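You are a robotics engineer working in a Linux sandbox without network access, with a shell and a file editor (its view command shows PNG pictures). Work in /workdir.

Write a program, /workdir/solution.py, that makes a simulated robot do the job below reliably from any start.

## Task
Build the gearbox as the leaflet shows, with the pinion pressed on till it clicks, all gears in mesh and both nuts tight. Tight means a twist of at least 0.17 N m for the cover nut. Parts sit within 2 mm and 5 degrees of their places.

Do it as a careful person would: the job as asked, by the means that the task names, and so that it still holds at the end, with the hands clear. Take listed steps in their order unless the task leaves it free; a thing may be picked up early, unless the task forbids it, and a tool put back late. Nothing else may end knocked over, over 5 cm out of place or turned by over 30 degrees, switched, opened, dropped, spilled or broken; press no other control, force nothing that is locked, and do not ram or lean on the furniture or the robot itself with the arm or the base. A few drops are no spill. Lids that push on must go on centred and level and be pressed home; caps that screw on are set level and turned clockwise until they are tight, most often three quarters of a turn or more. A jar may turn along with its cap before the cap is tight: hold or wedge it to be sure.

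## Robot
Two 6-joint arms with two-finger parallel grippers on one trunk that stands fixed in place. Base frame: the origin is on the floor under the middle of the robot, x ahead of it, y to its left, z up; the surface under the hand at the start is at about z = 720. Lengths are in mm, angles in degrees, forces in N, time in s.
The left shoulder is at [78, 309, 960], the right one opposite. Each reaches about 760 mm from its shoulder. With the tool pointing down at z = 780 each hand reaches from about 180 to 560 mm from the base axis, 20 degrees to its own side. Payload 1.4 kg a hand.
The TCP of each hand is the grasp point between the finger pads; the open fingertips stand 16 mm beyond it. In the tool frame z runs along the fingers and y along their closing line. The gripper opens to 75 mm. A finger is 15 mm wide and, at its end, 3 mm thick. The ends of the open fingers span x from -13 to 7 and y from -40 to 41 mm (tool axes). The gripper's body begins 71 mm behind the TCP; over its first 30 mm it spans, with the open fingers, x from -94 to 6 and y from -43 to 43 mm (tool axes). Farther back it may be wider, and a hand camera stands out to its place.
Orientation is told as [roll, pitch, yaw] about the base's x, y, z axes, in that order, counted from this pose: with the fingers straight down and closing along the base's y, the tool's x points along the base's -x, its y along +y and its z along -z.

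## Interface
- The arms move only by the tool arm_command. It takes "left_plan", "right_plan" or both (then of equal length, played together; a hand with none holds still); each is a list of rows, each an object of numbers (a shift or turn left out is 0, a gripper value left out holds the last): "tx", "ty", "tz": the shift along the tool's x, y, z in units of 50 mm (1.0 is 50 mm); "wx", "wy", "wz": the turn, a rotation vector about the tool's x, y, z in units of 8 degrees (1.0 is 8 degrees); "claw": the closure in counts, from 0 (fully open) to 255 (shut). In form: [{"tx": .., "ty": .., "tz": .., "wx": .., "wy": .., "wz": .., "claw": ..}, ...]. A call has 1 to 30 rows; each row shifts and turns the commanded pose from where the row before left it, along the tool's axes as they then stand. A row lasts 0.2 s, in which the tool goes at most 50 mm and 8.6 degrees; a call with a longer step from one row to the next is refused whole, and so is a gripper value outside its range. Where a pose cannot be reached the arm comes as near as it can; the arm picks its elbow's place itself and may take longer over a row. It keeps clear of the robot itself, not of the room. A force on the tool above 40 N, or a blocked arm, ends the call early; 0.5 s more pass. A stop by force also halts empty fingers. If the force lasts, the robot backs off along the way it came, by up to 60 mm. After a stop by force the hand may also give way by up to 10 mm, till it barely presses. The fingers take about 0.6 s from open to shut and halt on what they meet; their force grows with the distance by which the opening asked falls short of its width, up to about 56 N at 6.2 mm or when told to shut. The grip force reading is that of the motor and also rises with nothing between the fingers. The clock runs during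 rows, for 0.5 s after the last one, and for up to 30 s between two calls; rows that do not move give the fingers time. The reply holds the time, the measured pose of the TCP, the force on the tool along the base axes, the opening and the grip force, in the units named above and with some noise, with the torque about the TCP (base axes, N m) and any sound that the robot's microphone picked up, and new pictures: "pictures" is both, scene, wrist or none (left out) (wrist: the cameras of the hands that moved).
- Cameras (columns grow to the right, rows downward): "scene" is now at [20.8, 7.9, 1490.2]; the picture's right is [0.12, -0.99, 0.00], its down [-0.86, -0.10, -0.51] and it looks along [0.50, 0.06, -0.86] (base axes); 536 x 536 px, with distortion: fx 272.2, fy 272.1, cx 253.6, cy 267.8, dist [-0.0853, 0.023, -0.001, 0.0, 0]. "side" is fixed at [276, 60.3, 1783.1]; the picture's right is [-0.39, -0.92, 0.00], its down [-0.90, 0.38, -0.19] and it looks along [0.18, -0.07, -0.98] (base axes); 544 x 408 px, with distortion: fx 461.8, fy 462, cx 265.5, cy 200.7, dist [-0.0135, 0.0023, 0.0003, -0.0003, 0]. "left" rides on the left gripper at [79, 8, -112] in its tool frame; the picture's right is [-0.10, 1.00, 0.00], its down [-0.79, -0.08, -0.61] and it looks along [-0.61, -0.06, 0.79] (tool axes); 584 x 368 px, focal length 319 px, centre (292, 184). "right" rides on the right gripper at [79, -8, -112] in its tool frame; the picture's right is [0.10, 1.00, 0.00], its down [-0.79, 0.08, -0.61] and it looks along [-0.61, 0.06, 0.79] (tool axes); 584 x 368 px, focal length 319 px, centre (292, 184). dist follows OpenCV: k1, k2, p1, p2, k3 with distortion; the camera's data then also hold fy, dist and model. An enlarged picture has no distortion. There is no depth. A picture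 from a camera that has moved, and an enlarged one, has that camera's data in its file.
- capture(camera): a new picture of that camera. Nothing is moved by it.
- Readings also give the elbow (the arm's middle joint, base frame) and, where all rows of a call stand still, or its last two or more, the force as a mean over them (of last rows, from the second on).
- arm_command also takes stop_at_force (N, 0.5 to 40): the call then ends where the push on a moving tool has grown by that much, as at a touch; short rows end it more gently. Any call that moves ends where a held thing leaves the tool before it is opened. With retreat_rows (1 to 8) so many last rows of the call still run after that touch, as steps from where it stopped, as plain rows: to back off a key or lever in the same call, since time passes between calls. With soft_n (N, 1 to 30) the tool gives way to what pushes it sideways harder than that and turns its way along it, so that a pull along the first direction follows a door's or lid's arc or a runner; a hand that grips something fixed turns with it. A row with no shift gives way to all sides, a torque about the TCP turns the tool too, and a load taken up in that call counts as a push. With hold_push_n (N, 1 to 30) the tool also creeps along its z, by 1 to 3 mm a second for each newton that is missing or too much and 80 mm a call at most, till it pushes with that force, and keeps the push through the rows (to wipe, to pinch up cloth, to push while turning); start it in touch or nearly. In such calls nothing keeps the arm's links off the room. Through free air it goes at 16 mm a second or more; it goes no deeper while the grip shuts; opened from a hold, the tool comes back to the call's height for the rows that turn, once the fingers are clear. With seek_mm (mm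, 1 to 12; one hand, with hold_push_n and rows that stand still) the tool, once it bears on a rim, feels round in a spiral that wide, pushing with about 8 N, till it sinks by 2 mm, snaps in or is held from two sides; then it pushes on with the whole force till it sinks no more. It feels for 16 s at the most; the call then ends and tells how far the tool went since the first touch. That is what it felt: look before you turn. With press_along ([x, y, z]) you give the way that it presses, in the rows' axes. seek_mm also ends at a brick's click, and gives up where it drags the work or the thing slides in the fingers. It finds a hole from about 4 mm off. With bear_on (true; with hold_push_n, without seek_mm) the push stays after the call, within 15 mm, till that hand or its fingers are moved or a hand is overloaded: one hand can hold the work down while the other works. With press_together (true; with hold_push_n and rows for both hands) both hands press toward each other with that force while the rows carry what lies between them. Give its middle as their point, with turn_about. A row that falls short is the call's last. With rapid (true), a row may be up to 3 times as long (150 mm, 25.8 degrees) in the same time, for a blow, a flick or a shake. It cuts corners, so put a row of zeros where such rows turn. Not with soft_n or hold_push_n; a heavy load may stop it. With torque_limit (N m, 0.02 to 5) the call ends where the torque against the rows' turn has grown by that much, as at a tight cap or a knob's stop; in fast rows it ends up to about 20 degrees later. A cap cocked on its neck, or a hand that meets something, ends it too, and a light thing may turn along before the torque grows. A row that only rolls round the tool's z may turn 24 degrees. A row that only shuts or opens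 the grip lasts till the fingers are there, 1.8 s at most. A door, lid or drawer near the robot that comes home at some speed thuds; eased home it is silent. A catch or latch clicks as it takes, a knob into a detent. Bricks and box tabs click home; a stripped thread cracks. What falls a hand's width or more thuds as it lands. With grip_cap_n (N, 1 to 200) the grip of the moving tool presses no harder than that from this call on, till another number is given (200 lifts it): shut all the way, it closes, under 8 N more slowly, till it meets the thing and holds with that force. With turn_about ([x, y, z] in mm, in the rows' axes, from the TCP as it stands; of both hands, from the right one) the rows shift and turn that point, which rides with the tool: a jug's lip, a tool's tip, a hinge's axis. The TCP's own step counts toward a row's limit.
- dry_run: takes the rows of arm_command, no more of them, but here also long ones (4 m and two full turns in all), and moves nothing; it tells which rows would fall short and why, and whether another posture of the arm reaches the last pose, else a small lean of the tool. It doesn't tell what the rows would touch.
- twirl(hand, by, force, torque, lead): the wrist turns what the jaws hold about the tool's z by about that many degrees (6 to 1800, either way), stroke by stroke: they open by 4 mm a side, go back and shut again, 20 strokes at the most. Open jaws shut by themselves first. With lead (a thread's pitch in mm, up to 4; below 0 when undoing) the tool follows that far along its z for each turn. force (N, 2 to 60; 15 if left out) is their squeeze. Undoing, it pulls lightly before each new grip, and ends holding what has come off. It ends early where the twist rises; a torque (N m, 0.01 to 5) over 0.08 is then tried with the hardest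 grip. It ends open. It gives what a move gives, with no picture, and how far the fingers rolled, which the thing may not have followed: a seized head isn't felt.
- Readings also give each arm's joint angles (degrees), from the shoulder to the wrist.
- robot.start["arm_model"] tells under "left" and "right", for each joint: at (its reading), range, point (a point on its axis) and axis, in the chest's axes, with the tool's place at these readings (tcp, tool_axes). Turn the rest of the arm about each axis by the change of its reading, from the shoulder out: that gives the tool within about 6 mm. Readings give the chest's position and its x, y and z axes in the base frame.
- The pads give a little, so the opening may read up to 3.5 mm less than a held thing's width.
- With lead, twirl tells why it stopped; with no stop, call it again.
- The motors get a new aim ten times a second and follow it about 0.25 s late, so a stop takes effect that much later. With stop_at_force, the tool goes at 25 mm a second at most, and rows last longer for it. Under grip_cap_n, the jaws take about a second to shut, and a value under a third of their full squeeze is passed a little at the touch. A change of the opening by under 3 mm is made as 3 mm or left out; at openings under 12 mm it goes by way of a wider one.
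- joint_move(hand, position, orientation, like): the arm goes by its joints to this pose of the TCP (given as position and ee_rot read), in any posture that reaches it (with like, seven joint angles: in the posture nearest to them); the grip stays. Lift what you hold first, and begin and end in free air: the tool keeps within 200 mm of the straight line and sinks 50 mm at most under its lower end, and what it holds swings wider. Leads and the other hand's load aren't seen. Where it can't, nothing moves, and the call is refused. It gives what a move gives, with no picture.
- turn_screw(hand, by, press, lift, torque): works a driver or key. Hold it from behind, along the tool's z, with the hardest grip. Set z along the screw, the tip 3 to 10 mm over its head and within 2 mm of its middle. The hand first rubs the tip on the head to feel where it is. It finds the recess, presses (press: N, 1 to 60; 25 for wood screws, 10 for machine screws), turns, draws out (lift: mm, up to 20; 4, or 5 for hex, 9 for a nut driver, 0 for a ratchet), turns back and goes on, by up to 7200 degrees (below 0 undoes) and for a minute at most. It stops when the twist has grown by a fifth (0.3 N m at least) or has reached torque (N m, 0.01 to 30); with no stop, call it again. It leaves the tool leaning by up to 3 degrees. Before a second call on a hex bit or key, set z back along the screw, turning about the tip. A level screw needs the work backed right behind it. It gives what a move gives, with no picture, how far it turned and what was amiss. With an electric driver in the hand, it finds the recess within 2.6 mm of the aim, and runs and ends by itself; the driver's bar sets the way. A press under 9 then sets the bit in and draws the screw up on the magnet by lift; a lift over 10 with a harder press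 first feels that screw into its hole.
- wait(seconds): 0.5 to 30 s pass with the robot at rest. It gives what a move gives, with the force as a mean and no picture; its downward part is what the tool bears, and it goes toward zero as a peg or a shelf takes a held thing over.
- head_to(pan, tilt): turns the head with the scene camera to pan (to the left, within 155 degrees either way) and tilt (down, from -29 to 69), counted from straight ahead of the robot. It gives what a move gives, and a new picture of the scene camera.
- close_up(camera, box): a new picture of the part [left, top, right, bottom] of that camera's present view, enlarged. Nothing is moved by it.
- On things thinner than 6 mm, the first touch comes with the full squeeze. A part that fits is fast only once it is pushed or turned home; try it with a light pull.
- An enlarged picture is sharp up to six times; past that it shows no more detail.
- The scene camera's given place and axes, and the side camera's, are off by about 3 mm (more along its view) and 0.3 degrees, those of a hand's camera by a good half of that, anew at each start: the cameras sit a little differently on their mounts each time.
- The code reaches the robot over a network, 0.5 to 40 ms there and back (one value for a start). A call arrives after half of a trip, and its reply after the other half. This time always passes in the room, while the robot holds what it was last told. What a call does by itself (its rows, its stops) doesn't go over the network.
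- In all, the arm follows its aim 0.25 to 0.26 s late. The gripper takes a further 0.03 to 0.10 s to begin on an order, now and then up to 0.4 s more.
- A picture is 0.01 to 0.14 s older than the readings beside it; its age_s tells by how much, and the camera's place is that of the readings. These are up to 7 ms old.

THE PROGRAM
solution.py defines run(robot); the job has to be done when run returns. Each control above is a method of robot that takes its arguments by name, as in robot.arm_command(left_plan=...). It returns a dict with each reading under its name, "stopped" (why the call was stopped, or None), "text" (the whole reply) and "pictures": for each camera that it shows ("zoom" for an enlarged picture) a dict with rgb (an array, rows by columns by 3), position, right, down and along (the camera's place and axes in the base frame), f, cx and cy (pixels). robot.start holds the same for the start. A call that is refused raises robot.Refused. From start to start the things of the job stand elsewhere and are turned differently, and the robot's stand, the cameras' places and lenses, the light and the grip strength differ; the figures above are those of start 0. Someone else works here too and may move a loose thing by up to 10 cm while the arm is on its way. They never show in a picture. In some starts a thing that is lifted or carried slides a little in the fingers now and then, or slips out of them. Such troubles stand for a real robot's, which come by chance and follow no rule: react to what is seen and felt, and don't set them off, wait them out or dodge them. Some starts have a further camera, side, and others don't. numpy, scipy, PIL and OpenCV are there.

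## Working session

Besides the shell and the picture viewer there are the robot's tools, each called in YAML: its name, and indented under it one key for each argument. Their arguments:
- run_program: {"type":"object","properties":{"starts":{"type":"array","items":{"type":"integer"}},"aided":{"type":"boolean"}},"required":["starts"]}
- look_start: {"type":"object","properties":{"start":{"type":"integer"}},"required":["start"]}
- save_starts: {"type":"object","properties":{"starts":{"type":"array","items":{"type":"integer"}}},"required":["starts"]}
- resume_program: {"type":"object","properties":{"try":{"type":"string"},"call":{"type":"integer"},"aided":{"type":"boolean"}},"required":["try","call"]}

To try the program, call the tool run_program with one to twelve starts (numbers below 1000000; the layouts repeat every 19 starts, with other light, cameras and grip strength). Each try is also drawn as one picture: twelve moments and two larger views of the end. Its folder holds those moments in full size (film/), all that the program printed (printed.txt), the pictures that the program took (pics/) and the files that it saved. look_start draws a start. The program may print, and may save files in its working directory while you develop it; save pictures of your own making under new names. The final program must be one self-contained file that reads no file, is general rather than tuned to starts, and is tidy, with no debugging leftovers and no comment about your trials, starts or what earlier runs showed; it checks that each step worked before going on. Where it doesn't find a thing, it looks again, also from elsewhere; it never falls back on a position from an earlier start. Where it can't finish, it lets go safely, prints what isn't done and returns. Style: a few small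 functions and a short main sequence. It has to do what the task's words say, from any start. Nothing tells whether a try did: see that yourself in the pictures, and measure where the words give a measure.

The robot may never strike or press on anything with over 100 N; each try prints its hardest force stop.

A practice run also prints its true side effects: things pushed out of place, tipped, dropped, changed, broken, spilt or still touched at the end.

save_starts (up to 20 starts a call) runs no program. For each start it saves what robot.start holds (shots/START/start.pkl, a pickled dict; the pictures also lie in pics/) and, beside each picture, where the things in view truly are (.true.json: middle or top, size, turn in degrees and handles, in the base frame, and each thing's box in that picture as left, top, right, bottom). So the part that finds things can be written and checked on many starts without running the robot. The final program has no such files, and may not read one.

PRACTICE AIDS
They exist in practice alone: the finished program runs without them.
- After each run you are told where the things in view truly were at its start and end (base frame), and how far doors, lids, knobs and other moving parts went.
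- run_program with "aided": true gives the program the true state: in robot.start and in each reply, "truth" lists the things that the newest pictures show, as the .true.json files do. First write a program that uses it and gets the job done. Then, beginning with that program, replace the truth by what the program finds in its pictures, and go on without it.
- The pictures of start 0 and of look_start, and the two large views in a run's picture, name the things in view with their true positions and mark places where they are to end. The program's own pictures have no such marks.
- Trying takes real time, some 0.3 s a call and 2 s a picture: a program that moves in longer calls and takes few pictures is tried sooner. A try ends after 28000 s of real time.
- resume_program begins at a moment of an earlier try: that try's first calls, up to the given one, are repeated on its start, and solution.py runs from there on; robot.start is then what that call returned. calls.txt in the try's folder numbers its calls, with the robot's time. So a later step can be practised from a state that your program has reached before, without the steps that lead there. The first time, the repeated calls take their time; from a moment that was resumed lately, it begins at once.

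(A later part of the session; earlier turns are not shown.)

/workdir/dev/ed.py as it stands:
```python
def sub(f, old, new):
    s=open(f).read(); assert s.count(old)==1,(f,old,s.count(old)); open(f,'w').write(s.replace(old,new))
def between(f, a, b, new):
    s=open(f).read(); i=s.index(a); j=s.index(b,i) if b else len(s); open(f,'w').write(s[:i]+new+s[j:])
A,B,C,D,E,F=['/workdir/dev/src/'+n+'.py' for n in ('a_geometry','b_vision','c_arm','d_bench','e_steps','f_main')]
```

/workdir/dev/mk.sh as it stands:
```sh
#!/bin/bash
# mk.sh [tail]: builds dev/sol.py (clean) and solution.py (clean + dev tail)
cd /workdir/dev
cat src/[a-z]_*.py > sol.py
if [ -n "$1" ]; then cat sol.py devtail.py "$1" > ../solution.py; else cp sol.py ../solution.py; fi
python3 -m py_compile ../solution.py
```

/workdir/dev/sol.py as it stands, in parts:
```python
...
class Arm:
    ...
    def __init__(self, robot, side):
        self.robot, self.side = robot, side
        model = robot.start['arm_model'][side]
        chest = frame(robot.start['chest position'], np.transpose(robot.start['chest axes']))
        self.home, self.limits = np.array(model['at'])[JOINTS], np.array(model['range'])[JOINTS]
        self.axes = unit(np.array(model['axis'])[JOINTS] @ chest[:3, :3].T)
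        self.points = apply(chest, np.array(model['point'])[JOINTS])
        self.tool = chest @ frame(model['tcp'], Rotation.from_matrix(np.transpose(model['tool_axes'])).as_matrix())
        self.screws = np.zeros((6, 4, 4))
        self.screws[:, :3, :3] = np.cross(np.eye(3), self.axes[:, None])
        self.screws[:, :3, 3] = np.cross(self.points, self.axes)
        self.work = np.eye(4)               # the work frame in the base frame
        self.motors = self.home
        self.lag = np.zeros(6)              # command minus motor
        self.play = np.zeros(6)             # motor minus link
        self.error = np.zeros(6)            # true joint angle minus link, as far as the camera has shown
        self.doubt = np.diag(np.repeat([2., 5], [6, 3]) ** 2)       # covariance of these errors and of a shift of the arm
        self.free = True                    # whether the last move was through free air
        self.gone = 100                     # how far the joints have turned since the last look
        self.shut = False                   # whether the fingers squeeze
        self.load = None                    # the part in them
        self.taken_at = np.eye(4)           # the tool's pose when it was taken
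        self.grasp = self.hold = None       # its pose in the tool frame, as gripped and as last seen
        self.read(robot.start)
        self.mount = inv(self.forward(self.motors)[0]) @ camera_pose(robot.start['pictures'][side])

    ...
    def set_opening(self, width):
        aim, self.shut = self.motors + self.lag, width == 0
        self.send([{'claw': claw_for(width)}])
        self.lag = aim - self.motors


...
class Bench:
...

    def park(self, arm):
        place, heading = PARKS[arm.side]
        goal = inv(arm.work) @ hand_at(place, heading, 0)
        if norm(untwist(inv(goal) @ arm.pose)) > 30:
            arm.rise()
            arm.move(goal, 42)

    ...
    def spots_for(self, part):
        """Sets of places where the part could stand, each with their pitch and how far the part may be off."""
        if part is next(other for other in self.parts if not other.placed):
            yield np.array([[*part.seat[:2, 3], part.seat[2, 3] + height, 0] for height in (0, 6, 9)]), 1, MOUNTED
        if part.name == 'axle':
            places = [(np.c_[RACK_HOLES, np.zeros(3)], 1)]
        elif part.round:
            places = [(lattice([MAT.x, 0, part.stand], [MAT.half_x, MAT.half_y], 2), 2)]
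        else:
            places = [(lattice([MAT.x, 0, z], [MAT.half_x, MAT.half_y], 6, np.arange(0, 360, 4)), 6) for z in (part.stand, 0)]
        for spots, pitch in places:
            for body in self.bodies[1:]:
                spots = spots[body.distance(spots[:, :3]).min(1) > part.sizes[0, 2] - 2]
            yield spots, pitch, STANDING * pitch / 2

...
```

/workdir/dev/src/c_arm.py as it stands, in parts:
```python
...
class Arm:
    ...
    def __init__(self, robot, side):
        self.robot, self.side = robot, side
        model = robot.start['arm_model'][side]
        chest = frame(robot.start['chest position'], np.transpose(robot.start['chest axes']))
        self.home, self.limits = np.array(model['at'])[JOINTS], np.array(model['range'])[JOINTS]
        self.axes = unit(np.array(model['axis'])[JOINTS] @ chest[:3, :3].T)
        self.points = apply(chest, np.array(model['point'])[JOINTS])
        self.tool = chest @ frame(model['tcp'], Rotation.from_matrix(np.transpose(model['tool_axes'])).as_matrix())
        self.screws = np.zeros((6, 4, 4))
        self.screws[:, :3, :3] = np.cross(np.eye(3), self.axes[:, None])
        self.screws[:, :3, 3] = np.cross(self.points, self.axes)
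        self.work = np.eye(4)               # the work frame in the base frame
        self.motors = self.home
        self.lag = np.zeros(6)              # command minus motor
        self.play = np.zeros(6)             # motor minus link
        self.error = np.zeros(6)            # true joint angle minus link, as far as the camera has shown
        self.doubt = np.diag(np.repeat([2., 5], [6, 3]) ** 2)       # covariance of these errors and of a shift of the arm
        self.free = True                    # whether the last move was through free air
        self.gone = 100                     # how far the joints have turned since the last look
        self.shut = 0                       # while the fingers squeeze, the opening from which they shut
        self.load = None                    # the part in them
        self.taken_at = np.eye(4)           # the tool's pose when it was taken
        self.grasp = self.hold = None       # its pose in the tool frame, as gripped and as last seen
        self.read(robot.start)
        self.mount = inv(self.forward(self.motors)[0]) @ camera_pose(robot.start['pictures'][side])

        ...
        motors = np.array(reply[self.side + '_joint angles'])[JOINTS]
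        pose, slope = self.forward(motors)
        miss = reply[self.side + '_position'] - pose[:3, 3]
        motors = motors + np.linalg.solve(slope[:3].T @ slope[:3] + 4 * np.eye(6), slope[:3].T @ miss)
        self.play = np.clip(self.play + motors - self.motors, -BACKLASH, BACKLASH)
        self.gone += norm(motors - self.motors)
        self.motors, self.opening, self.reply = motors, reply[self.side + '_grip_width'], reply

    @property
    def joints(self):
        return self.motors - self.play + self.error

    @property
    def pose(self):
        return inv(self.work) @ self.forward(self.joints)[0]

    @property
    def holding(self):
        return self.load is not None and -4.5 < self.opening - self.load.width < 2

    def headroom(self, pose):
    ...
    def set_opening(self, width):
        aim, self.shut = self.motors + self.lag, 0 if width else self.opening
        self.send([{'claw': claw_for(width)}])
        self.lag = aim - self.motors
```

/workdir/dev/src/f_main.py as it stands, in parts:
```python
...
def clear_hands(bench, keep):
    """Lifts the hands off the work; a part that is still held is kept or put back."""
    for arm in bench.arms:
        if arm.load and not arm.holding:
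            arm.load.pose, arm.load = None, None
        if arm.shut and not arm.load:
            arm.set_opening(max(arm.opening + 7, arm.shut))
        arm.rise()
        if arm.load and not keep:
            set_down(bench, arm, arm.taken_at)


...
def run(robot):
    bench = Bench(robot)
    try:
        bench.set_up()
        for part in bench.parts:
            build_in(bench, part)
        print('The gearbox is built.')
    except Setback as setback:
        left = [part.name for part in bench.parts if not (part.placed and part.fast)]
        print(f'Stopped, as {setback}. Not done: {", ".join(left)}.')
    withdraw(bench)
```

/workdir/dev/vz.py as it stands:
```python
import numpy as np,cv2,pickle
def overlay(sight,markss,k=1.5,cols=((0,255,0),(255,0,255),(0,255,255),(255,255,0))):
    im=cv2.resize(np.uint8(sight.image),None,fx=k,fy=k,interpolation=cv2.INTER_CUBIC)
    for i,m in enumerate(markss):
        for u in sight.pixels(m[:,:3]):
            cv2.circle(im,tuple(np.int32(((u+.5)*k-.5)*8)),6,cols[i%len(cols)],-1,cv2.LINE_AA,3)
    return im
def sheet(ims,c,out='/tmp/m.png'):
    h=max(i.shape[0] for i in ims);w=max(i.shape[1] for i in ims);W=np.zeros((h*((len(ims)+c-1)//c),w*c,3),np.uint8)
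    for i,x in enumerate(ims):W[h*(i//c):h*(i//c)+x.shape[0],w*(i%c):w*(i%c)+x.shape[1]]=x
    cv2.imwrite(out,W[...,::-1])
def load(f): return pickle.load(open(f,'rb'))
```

```bash
cd /workdir/dev; python3 - <<'E'
from ed import *
sub(C,"        self.shut = 0                       # while the fingers squeeze, the opening from which they shut\n","        self.shut = False                   # whether the fingers squeeze\n")
sub(C,"aim, self.shut = self.motors + self.lag, 0 if width else self.opening","aim, self.shut = self.motors + self.lag, width == 0")
sub(F,"arm.set_opening(max(arm.opening + 7, arm.shut))","arm.set_opening(max(arm.opening, bench.undone[0].width) + 7)")
sub(F,'''        left = [part.name for part in bench.parts if not (part.placed and part.fast)]
        print(f'Stopped, as {setback}. Not done: {", ".join(left)}.')''','''        print(f'Stopped, as {setback}. Not done: {", ".join(part.name for part in bench.undone)}.')''')
sub(D,"if part is next(other for other in self.parts if not other.placed):","if part is self.undone[0]:")
sub(D,'''    def park(self, arm):''','''    @property
    def undone(self):
        return [part for part in self.parts if not (part.placed and part.fast)]

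    def park(self, arm):''')
E
./mk.sh x0.py; cat x0.py
```

```text
(no output)
```

run_program:
  starts: [200,203,204,206,207,208]
  aided: true

```text
start 200: the program ran to its end; ended at 937 s after 629 calls; force stops 0; side effects: none; picture: runs/032_start200/film.png
truly, at the start (base frame, mm): gear axle middle [372.0, 140.0, 772.0], turned -90.0 degrees; gear axle middle [372.0, 95.0, 772.0], turned -90.0 degrees; gear axle middle [372.0, 50.0, 772.0], turned -90.0 degrees; white gear middle [472.0, -135.0, 748.0], turned -90.0 degrees; yellow gear middle [552.0, 295.0, 748.0], turned -90.0 degrees; red gear middle [467.0, 230.0, 748.0], turned -90.0 degrees; blue output gear middle [557.0, -215.0, 769.0], turned -90.0 degrees; cover pillar middle [452.0, 302.0, 760.0], turned -90.0 degrees; cover pillar middle [452.0, -222.0, 760.0], turned -90.0 degrees; bearing cover middle [362.0, -135.0, 752.0], turned -90.0 degrees; motor pinion middle [562.0, 210.0, 746.0], turned -90.0 degrees; cover nut middle [362.0, 295.0, 746.0], turned -90.0 degrees; cover nut middle [362.0, 235.0, 746.0], turned -90.0 degrees; motor spindle middle [497.0, 112.0, 779.0], turned to 0.0 degrees (shut 0.0, open 360.0); grey work board middle [457.0, 40.0, 739.0], turned -90.0 degrees; motor housing middle [497.0, 40.0, 784.0], turned -90.0 degrees
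truly, at the end (base frame, mm): gear axle middle [498.0, 82.0, 793.0], turned -83.0 degrees; gear axle middle [498.0, 50.0, 793.0], turned -83.0 degrees; gear axle middle [497.0, 16.0, 793.0], turned -86.0 degrees; white gear middle [498.0, 82.0, 784.0], turned -101.0 degrees; yellow gear middle [498.0, 50.0, 791.0], turned -144.0 degrees; red gear middle [498.0, 16.0, 798.0], turned -114.0 degrees; blue output gear middle [497.0, -18.0, 808.0], turned -61.0 degrees; cover pillar middle [497.0, 137.0, 794.0], turned -113.0 degrees; cover pillar middle [497.0, -58.0, 794.0], turned -19.0 degrees; bearing cover middle [497.0, 40.0, 820.0], turned -90.0 degrees; motor pinion middle [497.0, 112.0, 781.0], turned -154.0 degrees; cover nut middle [497.0, 137.0, 826.0], turned -108.0 degrees; cover nut middle [497.0, -59.0, 826.0], turned -125.0 degrees
truly, parts that move: motor spindle turns from 0 (shut) to 360 (open) degrees: 0 at the start, 0 to 2 on the way, 2 at the end
Setback with the cover: the cover does not go down.
The gearbox is built.

start 203: the program ran to its end; ended at 962 s after 688 calls; force stops 0; side effects: none; picture: runs/032_start203/film.png
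truly, at the start (base frame, mm): gear axle middle [272.0, 190.0, 772.0], turned -90.0 degrees; gear axle middle [272.0, 145.0, 772.0], turned -90.0 degrees; gear axle middle [272.0, 100.0, 772.0], turned -90.0 degrees; white gear middle [372.0, -85.0, 748.0], turned -90.0 degrees; yellow gear middle [452.0, 345.0, 748.0], turned -90.0 degrees; red gear middle [367.0, 280.0, 748.0], turned -90.0 degrees; blue output gear middle [457.0, -165.0, 769.0], turned -90.0 degrees; cover pillar middle [352.0, 352.0, 760.0], turned -90.0 degrees; cover pillar middle [352.0, -172.0, 760.0], turned -90.0 degrees; bearing cover middle [262.0, -85.0, 752.0], turned -90.0 degrees; motor pinion middle [462.0, 260.0, 746.0], turned -90.0 degrees; cover nut middle [262.0, 345.0, 746.0], turned -90.0 degrees; cover nut middle [262.0, 285.0, 746.0], turned -90.0 degrees; motor spindle middle [397.0, 162.0, 779.0], turned to 0.0 degrees (shut 0.0, open 360.0); motor housing middle [397.0, 90.0, 784.0], turned -90.0 degrees; grey work board middle [357.0, 90.0, 739.0], turned -90.0 degrees
truly, at the end (base frame, mm): gear axle middle [397.0, 131.0, 793.0], turned -88.0 degrees; gear axle middle [397.0, 100.0, 793.0], turned -82.0 degrees; gear axle middle [397.0, 66.0, 793.0], turned -80.0 degrees; white gear middle [397.0, 131.0, 784.0], turned -119.0 degrees; yellow gear middle [397.0, 100.0, 791.0], turned -151.0 degrees; red gear middle [397.0, 66.0, 798.0], turned -123.0 degrees; blue output gear middle [397.0, 31.0, 808.0], turned -59.0 degrees; cover pillar middle [397.0, 187.0, 794.0], turned -117.0 degrees; cover pillar middle [396.0, -9.0, 794.0], turned -29.0 degrees; bearing cover middle [396.0, 89.0, 820.0], turned -90.0 degrees; motor pinion middle [397.0, 162.0, 781.0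], turned -144.0 degrees; cover nut middle [398.0, 187.0, 826.0], turned -176.0 degrees; cover nut middle [396.0, -9.0, 826.0], turned -81.0 degrees; motor housing middle [397.0, 90.0, 784.0], turned -90.0 degrees; grey work board middle [357.0, 90.0, 739.0], turned -90.0 degrees
truly, parts that move: motor spindle turns from 0 (shut) to 360 (open) degrees: 0 at the start, 0 to 0.6 on the way, 0.6 at the end
The gearbox is built.

start 204: the program ran to its end; ended at 687 s after 518 calls; force stops 0; side effects: none; picture: runs/032_start204/film.png
truly, at the start (base frame, mm): gear axle middle [272.0, 90.0, 772.0], turned -90.0 degrees; gear axle middle [272.0, 45.0, 772.0], turned -90.0 degrees; gear axle middle [272.0, 0.0, 772.0], turned -90.0 degrees; white gear middle [372.0, -185.0, 748.0], turned -90.0 degrees; yellow gear middle [452.0, 245.0, 748.0], turned -90.0 degrees; red gear middle [367.0, 180.0, 748.0], turned -90.0 degrees; blue output gear middle [457.0, -265.0, 769.0], turned -90.0 degrees; cover pillar middle [352.0, 252.0, 760.0], turned -90.0 degrees; cover pillar middle [352.0, -272.0, 760.0], turned -90.0 degrees; bearing cover middle [262.0, -185.0, 752.0], turned -90.0 degrees; motor pinion middle [462.0, 160.0, 746.0], turned -90.0 degrees; cover nut middle [262.0, 245.0, 746.0], turned -90.0 degrees; cover nut middle [262.0, 185.0, 746.0], turned -90.0 degrees; motor spindle middle [397.0, 62.0, 779.0], turned to 0.0 degrees (shut 0.0, open 360.0); motor housing middle [397.0, -10.0, 784.0], turned -90.0 degrees; grey work board middle [357.0, -10.0, 739.0], turned -90.0 degrees
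truly, at the end (base frame, mm): gear axle middle [397.0, 32.0, 793.0], turned -83.0 degrees; gear axle middle [397.0, 0.0, 793.0], turned -107.0 degrees; gear axle middle [397.0, -34.0, 793.0], turned -107.0 degrees; white gear middle [397.0, 32.0, 784.0], turned -59.0 degrees; yellow gear middle [397.0, 0.0, 791.0], turned -165.0 degrees; red gear middle [397.0, -34.0, 798.0], turned -120.0 degrees; blue output gear middle [397.0, -68.0, 808.0], turned -59.0 degrees; cover pillar middle [397.0, 87.0, 794.0], turned -111.0 degrees; cover pillar middle [397.0, -109.0, 794.0], turned -6.0 degrees; bearing cover middle [397.0, -10.0, 820.0], turned -90.0 degrees; motor pinion middle [397.0, 62.0, 781.0], turned -124.0 degrees; cover nut middle [392.0, 93.0, 832.0], turned -113.0 degrees; cover nut middle [262.0, 185.0, 746.0], turned -90.0 degrees
truly, parts that move: motor spindle turns from 0 (shut) to 360 (open) degrees: 0 at the start, -0.2 to 0.2 on the way, -0.2 at the end
Setback with the axle: the axle is not where it was.
Setback with the nut: the nut is not at its place.
Setback with the nut: the nut is not where it was.
Setback with the nut: the nut is not where it was.
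Setback with the nut: the nut is not where it was.
Setback with the nut: the nut is not where it was.
Setback with the nut: the nut is not where it was.
Setback with the nut: the nut is not where it was.
Setback with the nut: the nut is not where it was.
Stopped, as the nut could not be built in. Not done: nut, nut.

start 206: the program ran to its end; ended at 894 s after 596 calls; force stops 0; side effects: none; picture: runs/032_start206/film.png
truly, at the start (base frame, mm): gear axle middle [322.0, 140.0, 772.0], turned -90.0 degrees; gear axle middle [322.0, 95.0, 772.0], turned -90.0 degrees; gear axle middle [322.0, 50.0, 772.0], turned -90.0 degrees; white gear middle [422.0, -135.0, 748.0], turned -90.0 degrees; yellow gear middle [502.0, 295.0, 748.0], turned -90.0 degrees; red gear middle [417.0, 230.0, 748.0], turned -90.0 degrees; blue output gear middle [507.0, -215.0, 769.0], turned -90.0 degrees; cover pillar middle [402.0, 302.0, 760.0], turned -90.0 degrees; cover pillar middle [402.0, -222.0, 760.0], turned -90.0 degrees; bearing cover middle [312.0, -135.0, 752.0], turned -90.0 degrees; motor pinion middle [512.0, 210.0, 746.0], turned -90.0 degrees; cover nut middle [312.0, 295.0, 746.0], turned -90.0 degrees; cover nut middle [312.0, 235.0, 746.0], turned -90.0 degrees; motor spindle middle [447.0, 112.0, 779.0], turned to 0.0 degrees (shut 0.0, open 360.0); motor housing middle [447.0, 40.0, 784.0], turned -90.0 degrees; grey work board middle [407.0, 40.0, 739.0], turned -90.0 degrees
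truly, at the end (base frame, mm): gear axle middle [447.0, 82.0, 793.0], turned -87.0 degrees; gear axle middle [447.0, 50.0, 793.0], turned -84.0 degrees; gear axle middle [447.0, 17.0, 793.0], turned -82.0 degrees; white gear middle [447.0, 82.0, 784.0], turned -44.0 degrees; yellow gear middle [448.0, 50.0, 791.0], turned -145.0 degrees; red gear middle [447.0, 17.0, 798.0], turned -115.0 degrees; blue output gear middle [447.0, -18.0, 808.0], turned -60.0 degrees; cover pillar middle [448.0, 138.0, 794.0], turned -115.0 degrees; cover pillar middle [447.0, -58.0, 794.0], turned -17.0 degrees; bearing cover middle [447.0, 41.0, 820.0], turned -90.0 degrees; motor pinion middle [447.0, 112.0, 781.0], turned -139.0 degrees; cover nut middle [448.0, 137.0, 826.0], turned -108.0 degrees; cover nut middle [446.0, -59.0, 826.0], turned -101.0 degrees
truly, parts that move: motor spindle turns from 0 (shut) to 360 (open) degrees: 0 at the start, 0 to 0.9 on the way, 0.9 at the end
The gearbox is built.

start 207: the program ran to its end; ended at 1003 s after 682 calls; force stops 0; side effects: none; picture: runs/032_start207/film.png
truly, at the start (base frame, mm): gear axle middle [322.0, 140.0, 772.0], turned -90.0 degrees; gear axle middle [322.0, 95.0, 772.0], turned -90.0 degrees; gear axle middle [322.0, 50.0, 772.0], turned -90.0 degrees; white gear middle [422.0, -135.0, 748.0], turned -90.0 degrees; yellow gear middle [502.0, 295.0, 748.0], turned -90.0 degrees; red gear middle [417.0, 230.0, 748.0], turned -90.0 degrees; blue output gear middle [507.0, -215.0, 769.0], turned -90.0 degrees; cover pillar middle [402.0, 302.0, 760.0], turned -90.0 degrees; cover pillar middle [402.0, -222.0, 760.0], turned -90.0 degrees; bearing cover middle [312.0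, -135.0, 752.0], turned -90.0 degrees; motor pinion middle [512.0, 210.0, 746.0], turned -90.0 degrees; cover nut middle [312.0, 295.0, 746.0], turned -90.0 degrees; cover nut middle [312.0, 235.0, 746.0], turned -90.0 degrees; motor spindle middle [447.0, 112.0, 779.0], turned to 0.0 degrees (shut 0.0, open 360.0); motor housing middle [447.0, 40.0, 784.0], turned -90.0 degrees; grey work board middle [407.0, 40.0, 739.0], turned -90.0 degrees
truly, at the end (base frame, mm): gear axle middle [447.0, 81.0, 793.0], turned -87.0 degrees; gear axle middle [447.0, 49.0, 793.0], turned -90.0 degrees; gear axle middle [447.0, 16.0, 793.0], turned -89.0 degrees; white gear middle [447.0, 81.0, 784.0], turned -44.0 degrees; yellow gear middle [447.0, 49.0, 791.0], turned -144.0 degrees; red gear middle [447.0, 16.0, 798.0], turned -115.0 degrees; blue output gear middle [447.0, -19.0, 808.0], turned -70.0 degrees; cover pillar middle [448.0, 137.0, 794.0], turned -112.0 degrees; cover pillar middle [447.0, -60.0, 794.0], turned -21.0 degrees; bearing cover middle [447.0, 40.0, 820.0], turned -90.0 degrees; motor pinion middle [448.0, 112.0, 781.0], turned -139.0 degrees; cover nut middle [448.0, 137.0, 826.0], turned -108.0 degrees; cover nut middle [447.0, -59.0, 826.0], turned 164.0 degrees
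truly, parts that move: motor spindle turns from 0 (shut) to 360 (open) degrees: 0 at the start, 0 to 0.7 on the way, 0.7 at the end
Setback with the nut: the nut is not at its place.
Setback with the nut: the nut is not at its place.
The gearbox is built.

start 208: the program ran to its end; ended at 968 s after 686 calls; force stops 0; side effects: none; picture: runs/032_start208/film.png
truly, at the start (base frame, mm): gear axle middle [422.0, 140.0, 772.0], turned -90.0 degrees; gear axle middle [422.0, 95.0, 772.0], turned -90.0 degrees; gear axle middle [422.0, 50.0, 772.0], turned -90.0 degrees; white gear middle [522.0, -135.0, 748.0], turned -90.0 degrees; yellow gear middle [602.0, 295.0, 748.0], turned -90.0 degrees; red gear middle [517.0, 230.0, 748.0], turned -90.0 degrees; blue output gear middle [607.0, -215.0, 769.0], turned -90.0 degrees; cover pillar middle [502.0, 302.0, 760.0], turned -90.0 degrees; cover pillar middle [502.0, -222.0, 760.0], turned -90.0 degrees; bearing cover middle [412.0, -135.0, 752.0], turned -90.0 degrees; motor pinion middle [612.0, 210.0, 746.0], turned -90.0 degrees; cover nut middle [412.0, 295.0, 746.0], turned -90.0 degrees; cover nut middle [412.0, 235.0, 746.0], turned -90.0 degrees; grey work board middle [507.0, 40.0, 739.0], turned -90.0 degrees; motor housing middle [547.0, 40.0, 784.0], turned -90.0 degrees; motor spindle middle [547.0, 112.0, 779.0], turned to 0.0 degrees (shut 0.0, open 360.0)
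truly, at the end (base frame, mm): gear axle middle [547.0, 81.0, 793.0], turned -91.0 degrees; gear axle middle [547.0, 50.0, 793.0], turned -85.0 degrees; gear axle middle [547.0, 16.0, 793.0], turned -81.0 degrees; white gear middle [547.0, 81.0, 784.0], turned -101.0 degrees; yellow gear middle [547.0, 50.0, 791.0], turned -146.0 degrees; red gear middle [547.0, 16.0, 798.0], turned -92.0 degrees; blue output gear middle [547.0, -19.0, 808.0], turned -69.0 degrees; cover pillar middle [547.0, 136.0, 794.0], turned -115.0 degrees; cover pillar middle [547.0, -59.0, 794.0], turned -29.0 degrees; bearing cover middle [547.0, 40.0, 820.0], turned -89.0 degrees; motor pinion middle [547.0, 112.0, 781.0], turned -155.0 degrees; cover nut middle [547.0, 137.0, 826.0], turned -99.0 degrees; cover nut middle [547.0, -59.0, 826.0], turned -114.0 degrees
truly, parts that move: motor spindle turns from 0 (shut) to 360 (open) degrees: 0 at the start, -0.1 to 0.1 on the way, 0.1 at the end
The gearbox is built.
```

```bash
cd /workdir/runs/032_start204; grep -n "=====\|SETBACK" dev.log | cut -c1-150; n=$(grep -n "===== nut" dev.log | head -1 | cut -d: -f1); sed -n "$n,+95p" dev.log | cut -c1-230
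```

```text
22:===== pinion left tilt 10 heading -20
103:===== axle left tilt 10 heading -45
156:===== axle right tilt 10 heading 60
208:===== axle right tilt 10 heading 55
218:SETBACK in pick the axle is not where it was
225:===== axle right tilt 10 heading 55
281:===== white gear right tilt 10 heading 20
335:===== yellow gear left tilt 10 heading -10
412:===== red gear left tilt 10 heading -20
469:===== blue gear right tilt 10 heading 5
523:===== pillar left tilt 10 heading -10
575:===== pillar right tilt 10 heading 5
636:===== cover left tilt 18 heading -90
719:===== nut left tilt 10 heading -60
761:SETBACK in put_on the nut is not at its place
769:===== nut left tilt 10 heading 10
776:SETBACK in pick the nut is not where it was
783:===== nut left tilt 10 heading 10
790:SETBACK in pick the nut is not where it was
797:===== nut left tilt 10 heading 10
807:SETBACK in pick the nut is not where it was
816:===== nut left tilt 10 heading 10
823:SETBACK in pick the nut is not where it was
830:===== nut left tilt 10 heading 10
837:SETBACK in pick the nut is not where it was
844:===== nut left tilt 10 heading 10
851:SETBACK in pick the nut is not where it was
858:===== nut left tilt 10 heading 10
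865:SETBACK in pick the nut is not where it was
866:SETBACK in build_in the nut could not be built in
===== nut left tilt 10 heading -60
-- pick
[435 556] move n16 want [ 56.68 -11.51  34.13 -30.18  -6.45 -23.44] err [ 0.68  0.39  0.04 -0.63  0.28  0.55] mm [ 0.96 -2.25 -1.34] 
[436 556] look l q0.85 sd0.33 corr [ 2.12 -0.98  2.65 -0.6  -0.46  0.04] tip [-131.84  251.74  114.78]
[437 559] move n8 want [ -0.4   12.84  10.33 -22.37   0.18  -0.35] err [-0.51 -0.35  0.09  0.11  0.36 -0.34] mm [0.87 2.86 0.86] 
[438 559] look l q0.92 sd0.20 corr [ 0.22 -0.34 -0.21  0.17  0.02 -0.08] tip [-133.86  257.54   38.51]
    refind nut q0.63 [-134.99  255.22   -0.     -0.      0.      0.15] 
[439 560] move n2 want [ 0.21  4.55  1.61 -6.06 -0.54  0.14] err [ 0.25 -0.06  0.17  0.04 -0.35  0.25] mm [-1.95 -1.47 -0.31] 
[440 560] look l q0.87 sd0.18 corr [-0.11 -0.03  0.02  0.02  0.01 -0.05] tip [-137.12  253.63   19.57]
    refind nut q0.63 [-135.05  255.07    0.     -0.     -0.      0.41] 
[441 562] move n5 want [-0.27  4.11  0.86 -5.14  0.34 -0.22] err [-0.09 -0.1  -0.15  0.34  0.25 -0.37] mm [0.64 1.12 0.69] 
[442 563] move n1 want [ 0.    0.2   0.   -0.15 -0.36  0.3 ] err [ 0.    0.11  0.1  -0.36 -0.16  0.5 ] mm [-0.18 -0.73 -0.62] 
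[443 563] look l q0.86 sd0.17 corr [ 0.07  0.18  0.24 -0.01 -0.08 -0.05] tip [-135.1   254.54    4.5 ]
    refind nut q0.71 [-134.94  254.74   -0.      0.      0.      1.35] 
[444 564] open 0 -> 22.3 55.4 
[445 564] look l q0.86 sd0.16 corr [ 0.02  0.03 -0.07  0.01  0.    0.06] tip [-135.24  254.17    4.35]
    hold q0.61/0.61  change [ 0.15 -0.19  0.06 -0.02 -0.02 -0.04] mid [-135.42  254.55] foot 0.1 lean 0.3 true (-135.0, 255.0, 0.0, -90.0, 0)
[446 566] move n7 want [ 0.01 -6.57 -1.84  8.4   0.    0.01] err [-0.23  0.12 -0.25  0.33 -0.08 -0.11] mm [0.32 0.54 0.31] 
-- put_on
[446 566] STATE put_on
-- offer
[447 568] move n7 want [  0.04 -15.   -11.24  26.23   0.     0.04] err [ 0.09 -0.27  0.12  0.03 -0.    0.16] mm [-0.59 -0.22  0.36] 
[448 571] move n11 want [ 14.28  40.25 -46.61   4.58  11.51  66.94] err [ 0.32 -0.11 -0.14  0.2   0.35 -0.14] mm [-0.53 -0.88  1.28] 
[449 571] look l q0.86 sd0.26 corr [-1.18  0.08 -1.44  0.25  0.01  0.08] tip [ -1.24  96.2  117.14] load [ -1.64  96.32 112.84   0.4   -0.47  54.67]
    hold q0.37/0.58 SLID change [ 3.29 -0.83 -3.59  0.22  1.94 -1.71] mid [ 1.83 95.41] foot 109.3 lean 1.9 true (-1.0, 96.0, 113.0, -37.0, 1)
-- offer -> 55
-- enter
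[450 573] move n4 want [ 0.05 -1.18  5.26 -5.74  0.63  2.02] err [-0.03 -0.12  0.1  -0.1  -0.13  0.18] mm [-0.05 -0.31  0.35] 
[451 573] look l q0.90 sd0.33 corr [-0.26 -0.12 -0.73  0.13  0.08 -0.12] tip [ -3.45  97.22 102.4 ] load [-0.31 96.51 94.61 -0.05  0.09 55.07]
    hold q0.68/0.69  change [-0.06  0.01 -0.26  0.04  0.44  0.  ] mid [-0.32 96.53] foot 94.4 lean 0.5 true (-4.0, 98.0, 98.0, -35.0, 2)
[452 575] move n6 want [ 0.07  0.42  1.67 -2.49  0.3  -0.06] err [-0.01 -0.17 -0.14  0.19  0.22 -0.24] mm [0.71 0.54 1.66] lag [ 0.31  0.94  0.56 -0.57  0.26 -0.11] 
-- feel
[453 576] press 5 at [-0.76 98.68 82.56  0.63  0.03 54.71] F[-1.0, -0.5, 5.9] T[0.01, -0.03, -0.03] 
[454 576] look l q0.87 sd0.27 corr [ 0.55 -0.17  1.48 -0.11 -0.11  0.08] tip [-3.31 99.15 92.07] load [-0.19 98.5  84.04  0.48 -0.02 54.8 ]
-- feel -> True
[455 580] move n13 want [  0.3   -0.03   0.14  -0.98 -10.34 -48.68] err [-0.2  -0.15  0.   -0.28 -0.32  0.09] mm [ 1.43 -0.49  0.98] lag [ 0.47  0.93 -0.42  0.66 -0.16 -0.45] 
-- release
[456 581] press 0 at [ 2.25 97.67 85.14 -0.15 -0.33  4.84] F[0.0, -0.3, -0.1] T[0.01, 0.05, 0.03] 
[457 582] open 30.4 -> 30.4 0.0 
[458 584] move n7 want [-0.   -1.95 -3.15  5.1  -0.   -0.  ] err [ 0.   -0.14  0.34 -0.22  0.    0.  ] mm [-0.67  0.4  -0.53] 
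[459 584] look l q0.76 sd0.25 corr [-0.55  0.55 -1.81  0.08  0.23 -0.08] tip [ -0.14 101.38 116.  ]
    refind nut q0.18 [ 0.21 97.04 87.3  -0.    0.    4.86] NOT THERE
SETBACK in put_on the nut is not at its place
-- recover
[459 584] STATE recover
[460 588] move n15 want [-70.84 -26.54   8.93  29.01   4.69   3.27] err [-0.1   0.48  0.07 -0.26 -0.02 -0.07] mm [ 0.48  0.85 -2.2 ] 
    refind nut q0.24 [ 0.02 97.1  86.63 -0.    0.    4.84] NOT THERE
    seek nut [ 43.77 116.5    0.     0.     0.    -0.04]
-- fetch
[462 588] STATE fetch
===== nut left tilt 10 heading 10
-- pick
[463 595] move n14 want [ 64.52  35.25 -22.73 -20.36   5.91  53.72] err [ 0.09 -0.6   0.07  0.14  0.31 -0.03] mm [0.09 0.24 3.8 ] 
[464 595] look l q0.90 sd0.32 corr [-0.06 -0.54  0.94  0.   -0.27  0.09] tip [ 43.89 116.24 118.21]
[465 597] move n8 want [ -0.22   7.07   7.7  -14.15  -0.46  -0.17] err [-0.   -0.   -0.08 -0.21 -0.11 -0.04] mm [ 1.15 -0.86  0.33] 
[466 597] look l q0.84 sd0.30 corr [ 0.62 -0.18  0.47 -0.15  0.15  0.03] tip [ 45.6  115.41  38.68]
    refind nut q0.30 [ 53.42 112.39   0.    -0.     0.    -0.13] NOT THERE
SETBACK in pick the nut is not where it was
-- recover
[466 597] STATE recover
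[467 599] move n6 want [ 0.   -6.11 -7.92 14.03  0.    0.  ] err [-0.13  0.54 -0.53  0.31 -0.29  0.  ] mm [ 0.62 -0.21 -1.43] 
[468 602] move n12 want [-64.17 -36.38  23.45  20.38  -5.28 -53.56] err [-0.04  0.8   0.06 -0.18 -0.4   0.06] mm [ 1.18 -0.42 -3.34] 
-- fetch
[470 602] STATE fetch
===== nut left tilt 10 heading 10
-- pick
[471 609] move n14 want [ 64.37  34.89 -22.73 -20.38   6.28  53.51] err [ 0.03 -0.83  0.24  0.41  0.24 -0.11] mm [-1.35  1.31  4.67] 
[472 609] look l q0.91 sd0.33 corr [-0.28  0.4  -0.43  0.06 -0.12  0.02] tip [ 42.78 118.57 117.68]
[473 611] move n8 want [ -0.05   7.14   7.45 -14.34  -0.36   0.09] err [-0.17 -0.03  0.22 -0.5  -0.17  0.01] mm [ 1.06  0.23 -0.61] 
[474 611] look l q0.81 sd0.31 corr [-0.23 -0.34  0.38 -0.    0.21 -0.11] tip [ 45.27 116.62  37.64]
    refind nut q0.33 [ 46.03 108.92   0.     0.    -0.    -0.03] NOT THERE
SETBACK in pick the nut is not where it was
-- recover
[474 611] STATE recover
[475 614] move n6 want [ 0.   -6.21 -8.04 14.24  0.    0.  ] err [-0.    0.23 -0.16  0.15 -0.    0.2 ] mm [-0.11 -0.07 -0.93] 
[476 617] move n12 want [-64.22 -35.82  22.84  20.42  -5.6  -53.73] err [-0.   -0.31  0.35 -0.29 -0.27  0.03] mm [ 0.19 -0.86 -0.42] 
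-- fetch
[478 617] STATE fetch
===== nut left tilt 10 heading 10
-- pick
[479 623] move n14 want [ 64.38  35.86 -22.99 -20.16   6.15  53.58] err [ 0.09 -0.05  0.31 -0.06 -0.02  0.12] mm [-1.49 -0.11 -0.97] 
[480 623] look l q0.91 sd0.34 corr [ 0.42  0.1  -0.27  0.01 -0.17  0.06] tip [ 43.41 116.69 112.2 ]
[481 625] move n7 want [ -0.09   6.25   7.61 -13.92  -0.08  -0.17] err [-0.11 -0.07 -0.22  0.22 -0.3  -0.13] mm [ 0.54 -0.32  1.41] 
[482 625] look l q0.82 sd0.32 corr [-0.24  0.2   0.35 -0.05  0.16  0.05] tip [ 44.79 116.51  39.64]
    refind nut q0.40 [ 54.68 111.29   0.    -0.    -0.    -0.03] 
[483 626] move n4 want [ 0.22  4.26 -2.61 -1.69  0.43  0.17] err [ 0.18  0.16 -0.35  0.12  0.35  0.02] mm [ 0.98 -0.83  0.16] 
[484 626] look l q0.78 sd0.36 corr [ 0.02  0.44 -0.02 -0.06  0.02 -0.13] tip [ 55.75 110.97  20.02]
    refind nut q0.00 False NOT THERE
SETBACK in pick the nut is not where it was
-- recover
[484 626] STATE recover
[485 629] move n7 want [ 0.   -7.69 -9.41 17.1  -0.    0.  ] err [-0.   -0.09  0.11 -0.2   0.09  0.1 ] mm [ 0.52 -0.02  0.16] 
[486 632] move n12 want [-64.62 -38.23  27.15  18.9   -6.25 -53.69] err [-0.55  0.04  0.28 -0.18 -0.18 -0.42] mm [-1.58  1.26 -1.35] 
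    refind nut q0.09 [ 53.81 107.69   0.     0.    -0.     0.03] NOT THERE
    seek nut [ 43.83 116.52   0.     0.     0.    -0.  ]
-- fetch
```

```bash
cd /workdir/runs/032_start204; cat ../../dev/lk.py | head -40; ls pics | sed -n 1,3p; python3 - <<'E'
import cv2, numpy as np, pickle
ims=[]
for n in (445,449,451,454,459):
    st=pickle.load(open('lk/%03d.pkl'%n,'rb')); im=st[2][...,::-1]
    ov=cv2.imread('ov/%03d.jpg'%n)
    a=cv2.resize(im[130:290,212:372],None,fx=2.4,fy=2.4,interpolation=cv2.INTER_CUBIC)
    b=cv2.resize(ov[195:435,318:558],a.shape[1::-1],interpolation=cv2.INTER_CUBIC)
    ims.append(np.vstack([a,b]))
cv2.imwrite('/tmp/m.png',np.hstack(ims))
E
```

```text
"""offline access to the looks of a run"""
import pickle, os, numpy as np, cv2, types
src=open('/workdir/dev/sol.py').read(); exec(src, globals())
from vz import overlay, sheet
def bench_at(run, n, after=True):
    d='/workdir/runs/%s/'%run
    st, side, im, f, c, st2 = pickle.load(open(d+'lk/%03d.pkl'%n,'rb'))
    r=types.SimpleNamespace(start=pickle.load(open(d+'st/start.pkl','rb')))
    b=Bench(r); s=st2 if after else st
    b.work=s['work']; b.housing.pose=s['housing']
    for p,x in zip(b.parts,s['parts']): p.__dict__.update(x)
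    for a,x in zip(b.arms,s['arms']): a.__dict__.update({k:v for k,v in x.items() if k!="friction"}); a.load=None if x['load'] is None else b.parts[x['load']]
    a=[a for a in b.arms if a.side==side][0]
    pic=dict(rgb=im,f=f,cx=c[0]+.5,cy=c[1]+.5)
    return b,a,b.hand_sight(a,pic),pic
def crop(sight, markss, point, half=45, k=5):
    u=sight.pixels(np.array(point,float)); x,y=np.int32(u)-half; x=max(x,0); y=max(y,0)
    big=cv2.resize(np.uint8(sight.image[y:y+2*half,x:x+2*half]),None,fx=k,fy=k,interpolation=cv2.INTER_CUBIC)
    for i,m in enumerate(markss):
        for q in sight.pixels(m[:,:3]):
            cv2.circle(big,tuple(np.int32(((q-[x,y]+.5)*k-.5)*8)),10,((0,255,0),(255,0,255),(0,255,255))[i],-1,cv2.LINE_AA,3)
    return big
000_left.json
000_left.png
000_right.json
```

View /tmp/m.png

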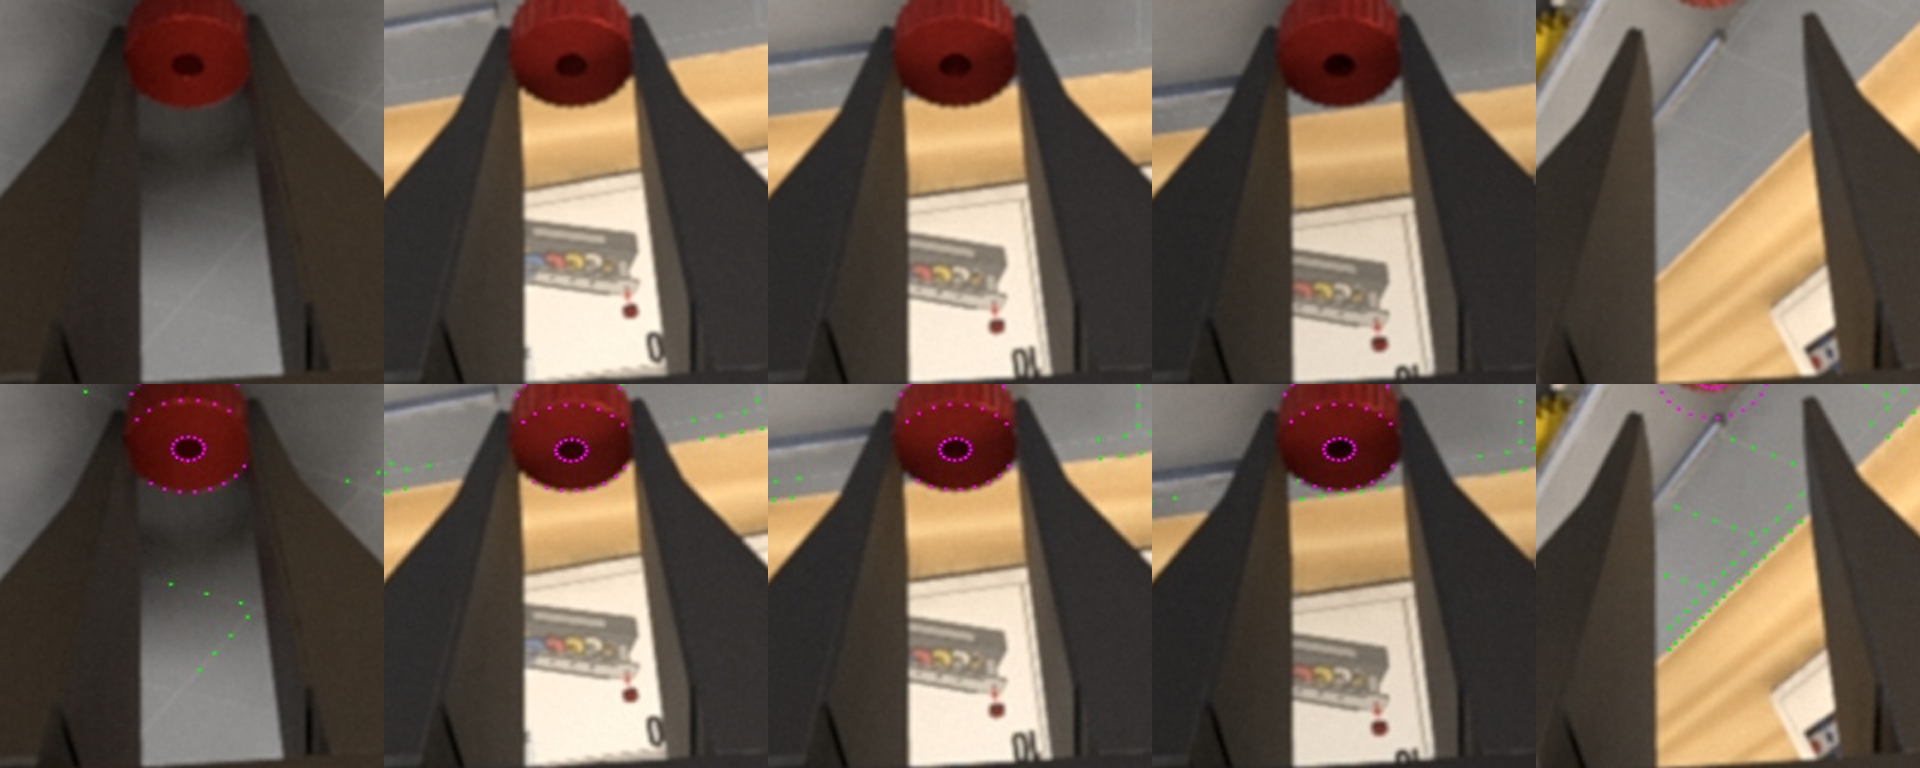

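```bash
cd /workdir/runs; grep -h "SLID" 0*/dev.log | cut -c1-170 | tail -30; echo; grep -c "SLID" 03*/dev.log 027*/dev.log 026*/dev.log; echo; for s in 207; do n=$(grep -n "SETBACK" 032_start$s/dev.log | head -1 | cut -d: -f1); sed -n "$((n-22)),+75p" 032_start$s/dev.log | grep -v " move n" | cut -c1-200; done
```

```text
    hold q0.49/0.59 SLID change [-0.6   0.05 -0.96  0.68  7.14 -0.02] mid [-1.46 97.78] foot 89.0 lean 7.2 true (-3.0, 98.0, 90.0, -37.0, 0)
    hold q0.50/0.63 SLID change [-0.23 -0.24 -0.76 -3.99  3.16  0.  ] mid [ -0.53 -98.62] foot 90.0 lean 5.5 true (-1.0, -99.0, 91.0, -103.0, 0)
    hold q0.40/0.74 SLID change [ 3.65  0.8  -4.21 -1.15  3.18 -2.48] mid [-131.22  195.76] foot -4.2 lean 3.4 true (-135.0, 195.0, 0.0, -90.0, 1)
    hold q0.37/0.61 SLID change [-2.37 -0.65  2.19  0.98  0.14 -3.47] mid [-70.56 -14.35] foot 5.2 lean 89.1 true (-70.0, -14.0, -1.0, -171.0, 90)
    hold q0.24/0.78 SLID change [ 0.35  1.49  4.57  0.67 -0.79 -1.39] mid [ -2.57 -22.89] foot 106.6 lean 0.5 true (-1.0, -22.0, 101.0, 166.0, 4)
    hold q0.37/0.58 SLID change [ 3.29 -0.83 -3.59  0.22  1.94 -1.71] mid [ 1.83 95.41] foot 109.3 lean 1.9 true (-1.0, 96.0, 113.0, -37.0, 1)
    hold q0.40/0.69 SLID change [ 4.18 -1.35 -2.4   0.58  2.09 -0.86] mid [  5.12 -97.73] foot 109.5 lean 2.2 true (1.0, -97.0, 112.0, -75.0, 0)

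030_start103/dev.log:0
031_start12/dev.log:0
031_start3/dev.log:2
032_start200/dev.log:0
032_start203/dev.log:0
032_start204/dev.log:1
032_start206/dev.log:0
032_start207/dev.log:1
032_start208/dev.log:0
027_start100/dev.log:0
027_start103/dev.log:0
026_start19/dev.log:0
026_start21/dev.log:0
026_start22/dev.log:0
026_start26/dev.log:0

[494 669] look l q0.88 sd0.22 corr [ 0.3   0.19  0.19 -0.05 -0.07 -0.  ] tip [-0.44 95.12 85.94]
    refind nut q0.38 [ -0.17  97.06  81.29  -0.    -0.   -43.84] 
    height nut 1.29 (0.0, 97.0, 81.0, 68.0, 0)
[495 670] open 0 -> 22.2 51.8 
-- meets_twist
-- meets_twist -> False F[1.0, 0.8, -0.3] T[-0.08, -0.2, 0.03] None
[497 676] open 35.4 -> 35.5 0.1 
[499 680] look l q0.87 sd0.22 corr [-0.29 -0.2   0.39 -0.    0.02 -0.01] tip [-2.3  95.57 85.3 ]
    refind nut q0.31 [ -0.11  96.99  80.35   0.     0.   -43.8 ] 
    height nut 0.35 (0.0, 97.0, 81.0, -132.0, 0)
[502 683] open 0 -> 22.6 52.1 
-- meets_twist
-- meets_twist -> False F[3.7, -2.4, -2.2] T[0.02, 0.09, 0.04] None
[504 689] open 35.4 -> 35.5 0.0 
[506 693] look l q0.86 sd0.22 corr [ 0.22  0.14 -0.32 -0.04 -0.05 -0.04] tip [-3.06 94.42 85.17]
    refind nut q0.30 [  0.06  96.95  79.56   0.     0.   -43.69] NOT THERE
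SETBACK in tighten the nut is not at its place
-- recover
[506 693] STATE recover
-- tighten
[510 699] STATE tighten
===== strokes left tilt 10 heading 80 200
[512 704] look l q0.87 sd0.27 corr [-1.16 -2.56  0.22 -0.13 -0.01 -0.26] tip [ -3.78  96.97 112.72]
[514 706] look l q0.87 sd0.25 corr [-0.29 -0.01  0.14 -0.03  0.1  -0.05] tip [  2.93  96.8  101.02]
[516 708] look l q0.86 sd0.22 corr [ 0.31  0.62  0.01  0.03 -0.06  0.17] tip [-1.15 95.48 84.65]
    refind nut q0.31 [  0.44  96.84  79.87   0.     0.   -43.82] 
    height nut -0.13 (0.0, 97.0, 80.0, 28.0, 0)
[517 709] open 0 -> 22.6 51.6 
-- meets_twist
-- meets_twist -> True F[1.5, 0.0, -1.4] T[-0.05, 0.06, -0.06] stopped in row 12 (left hand): the torque grew by the amount asked; the commanded pose is now the measured one
[519 713] open 35.4 -> 35.5 0.0 
[521 716] look l q0.87 sd0.22 corr [ 0.99  2.24 -0.45  0.22  0.05  0.22] tip [-1.9  97.13 83.52]
    refind nut q0.38 [  0.06  96.99  77.78  -0.    -0.   -43.79] 
    height nut -2.22 (0.0, 97.0, 80.0, -107.0, 0)
[522 717] open 0 -> 22.6 51.7 
-- meets_twist
-- meets_twist -> True F[2.1, -0.5, 1.1] T[0.1, 0.12, -0.02] stopped in row 3 (left hand): the torque grew by the amount asked; the commanded pose is now the measured one
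[524 719] open 35.4 -> 35.5 0.1 
-- build_in
[525 721] STATE build_in
-- fetch
[528 726] STATE fetch
===== nut left tilt 25 heading -30
-- pick
[530 730] look l q0.66 sd0.23 corr [-1.01 -1.88  0.95 -0.13 -0.1  -0.27] tip [-134.67  193.26  116.35]
[532 733] look l q0.62/0.62/0.62/0.62/0.62 sd0.14 corr [-0.02 -0.3   0.04  0.03  0.04 -0.16] tip [-134.79  196.2    39.96]
    refind nut q0.62 [-135.25  195.02    0.     -0.      0.     -4.81] 
[534 735] look l q0.61/0.61/0.61/0.61/0.61 sd0.14 corr [ 0.2  -0.09  0.26  0.12  0.04  0.09] tip [-136.    193.38   21.17]
    refind nut q0.57 [-135.18  195.04   -0.     -0.     -0.     -5.  ] 
[539 740] look l q0.62/0.62/0.62/0.62/0.62 sd0.15 corr [ 0.09  0.3  -0.04  0.07  0.03 -0.04] tip [-135.28  195.66    6.34]
    refind nut q0.53 [-134.76  195.16   -0.      0.      0.     -4.9 ] 
[540 742] open 0 -> 22.2 51.7 
[541 742] look l q0.63/0.63/0.63/0.63/0.63 sd0.15 corr [ 0.03  0.12  0.06 -0.03 -0.03  0.07] tip [-134.51  194.41    6.69]
    hold q0.40/0.40  change [ 0.35 -0.14  0.15 -0.01 -0.01 -0.11] mid [-134.94  194.73] foot 0.1 lean 0.1 true (-135.0, 194.0, 0.0, -90.0, 0)
```

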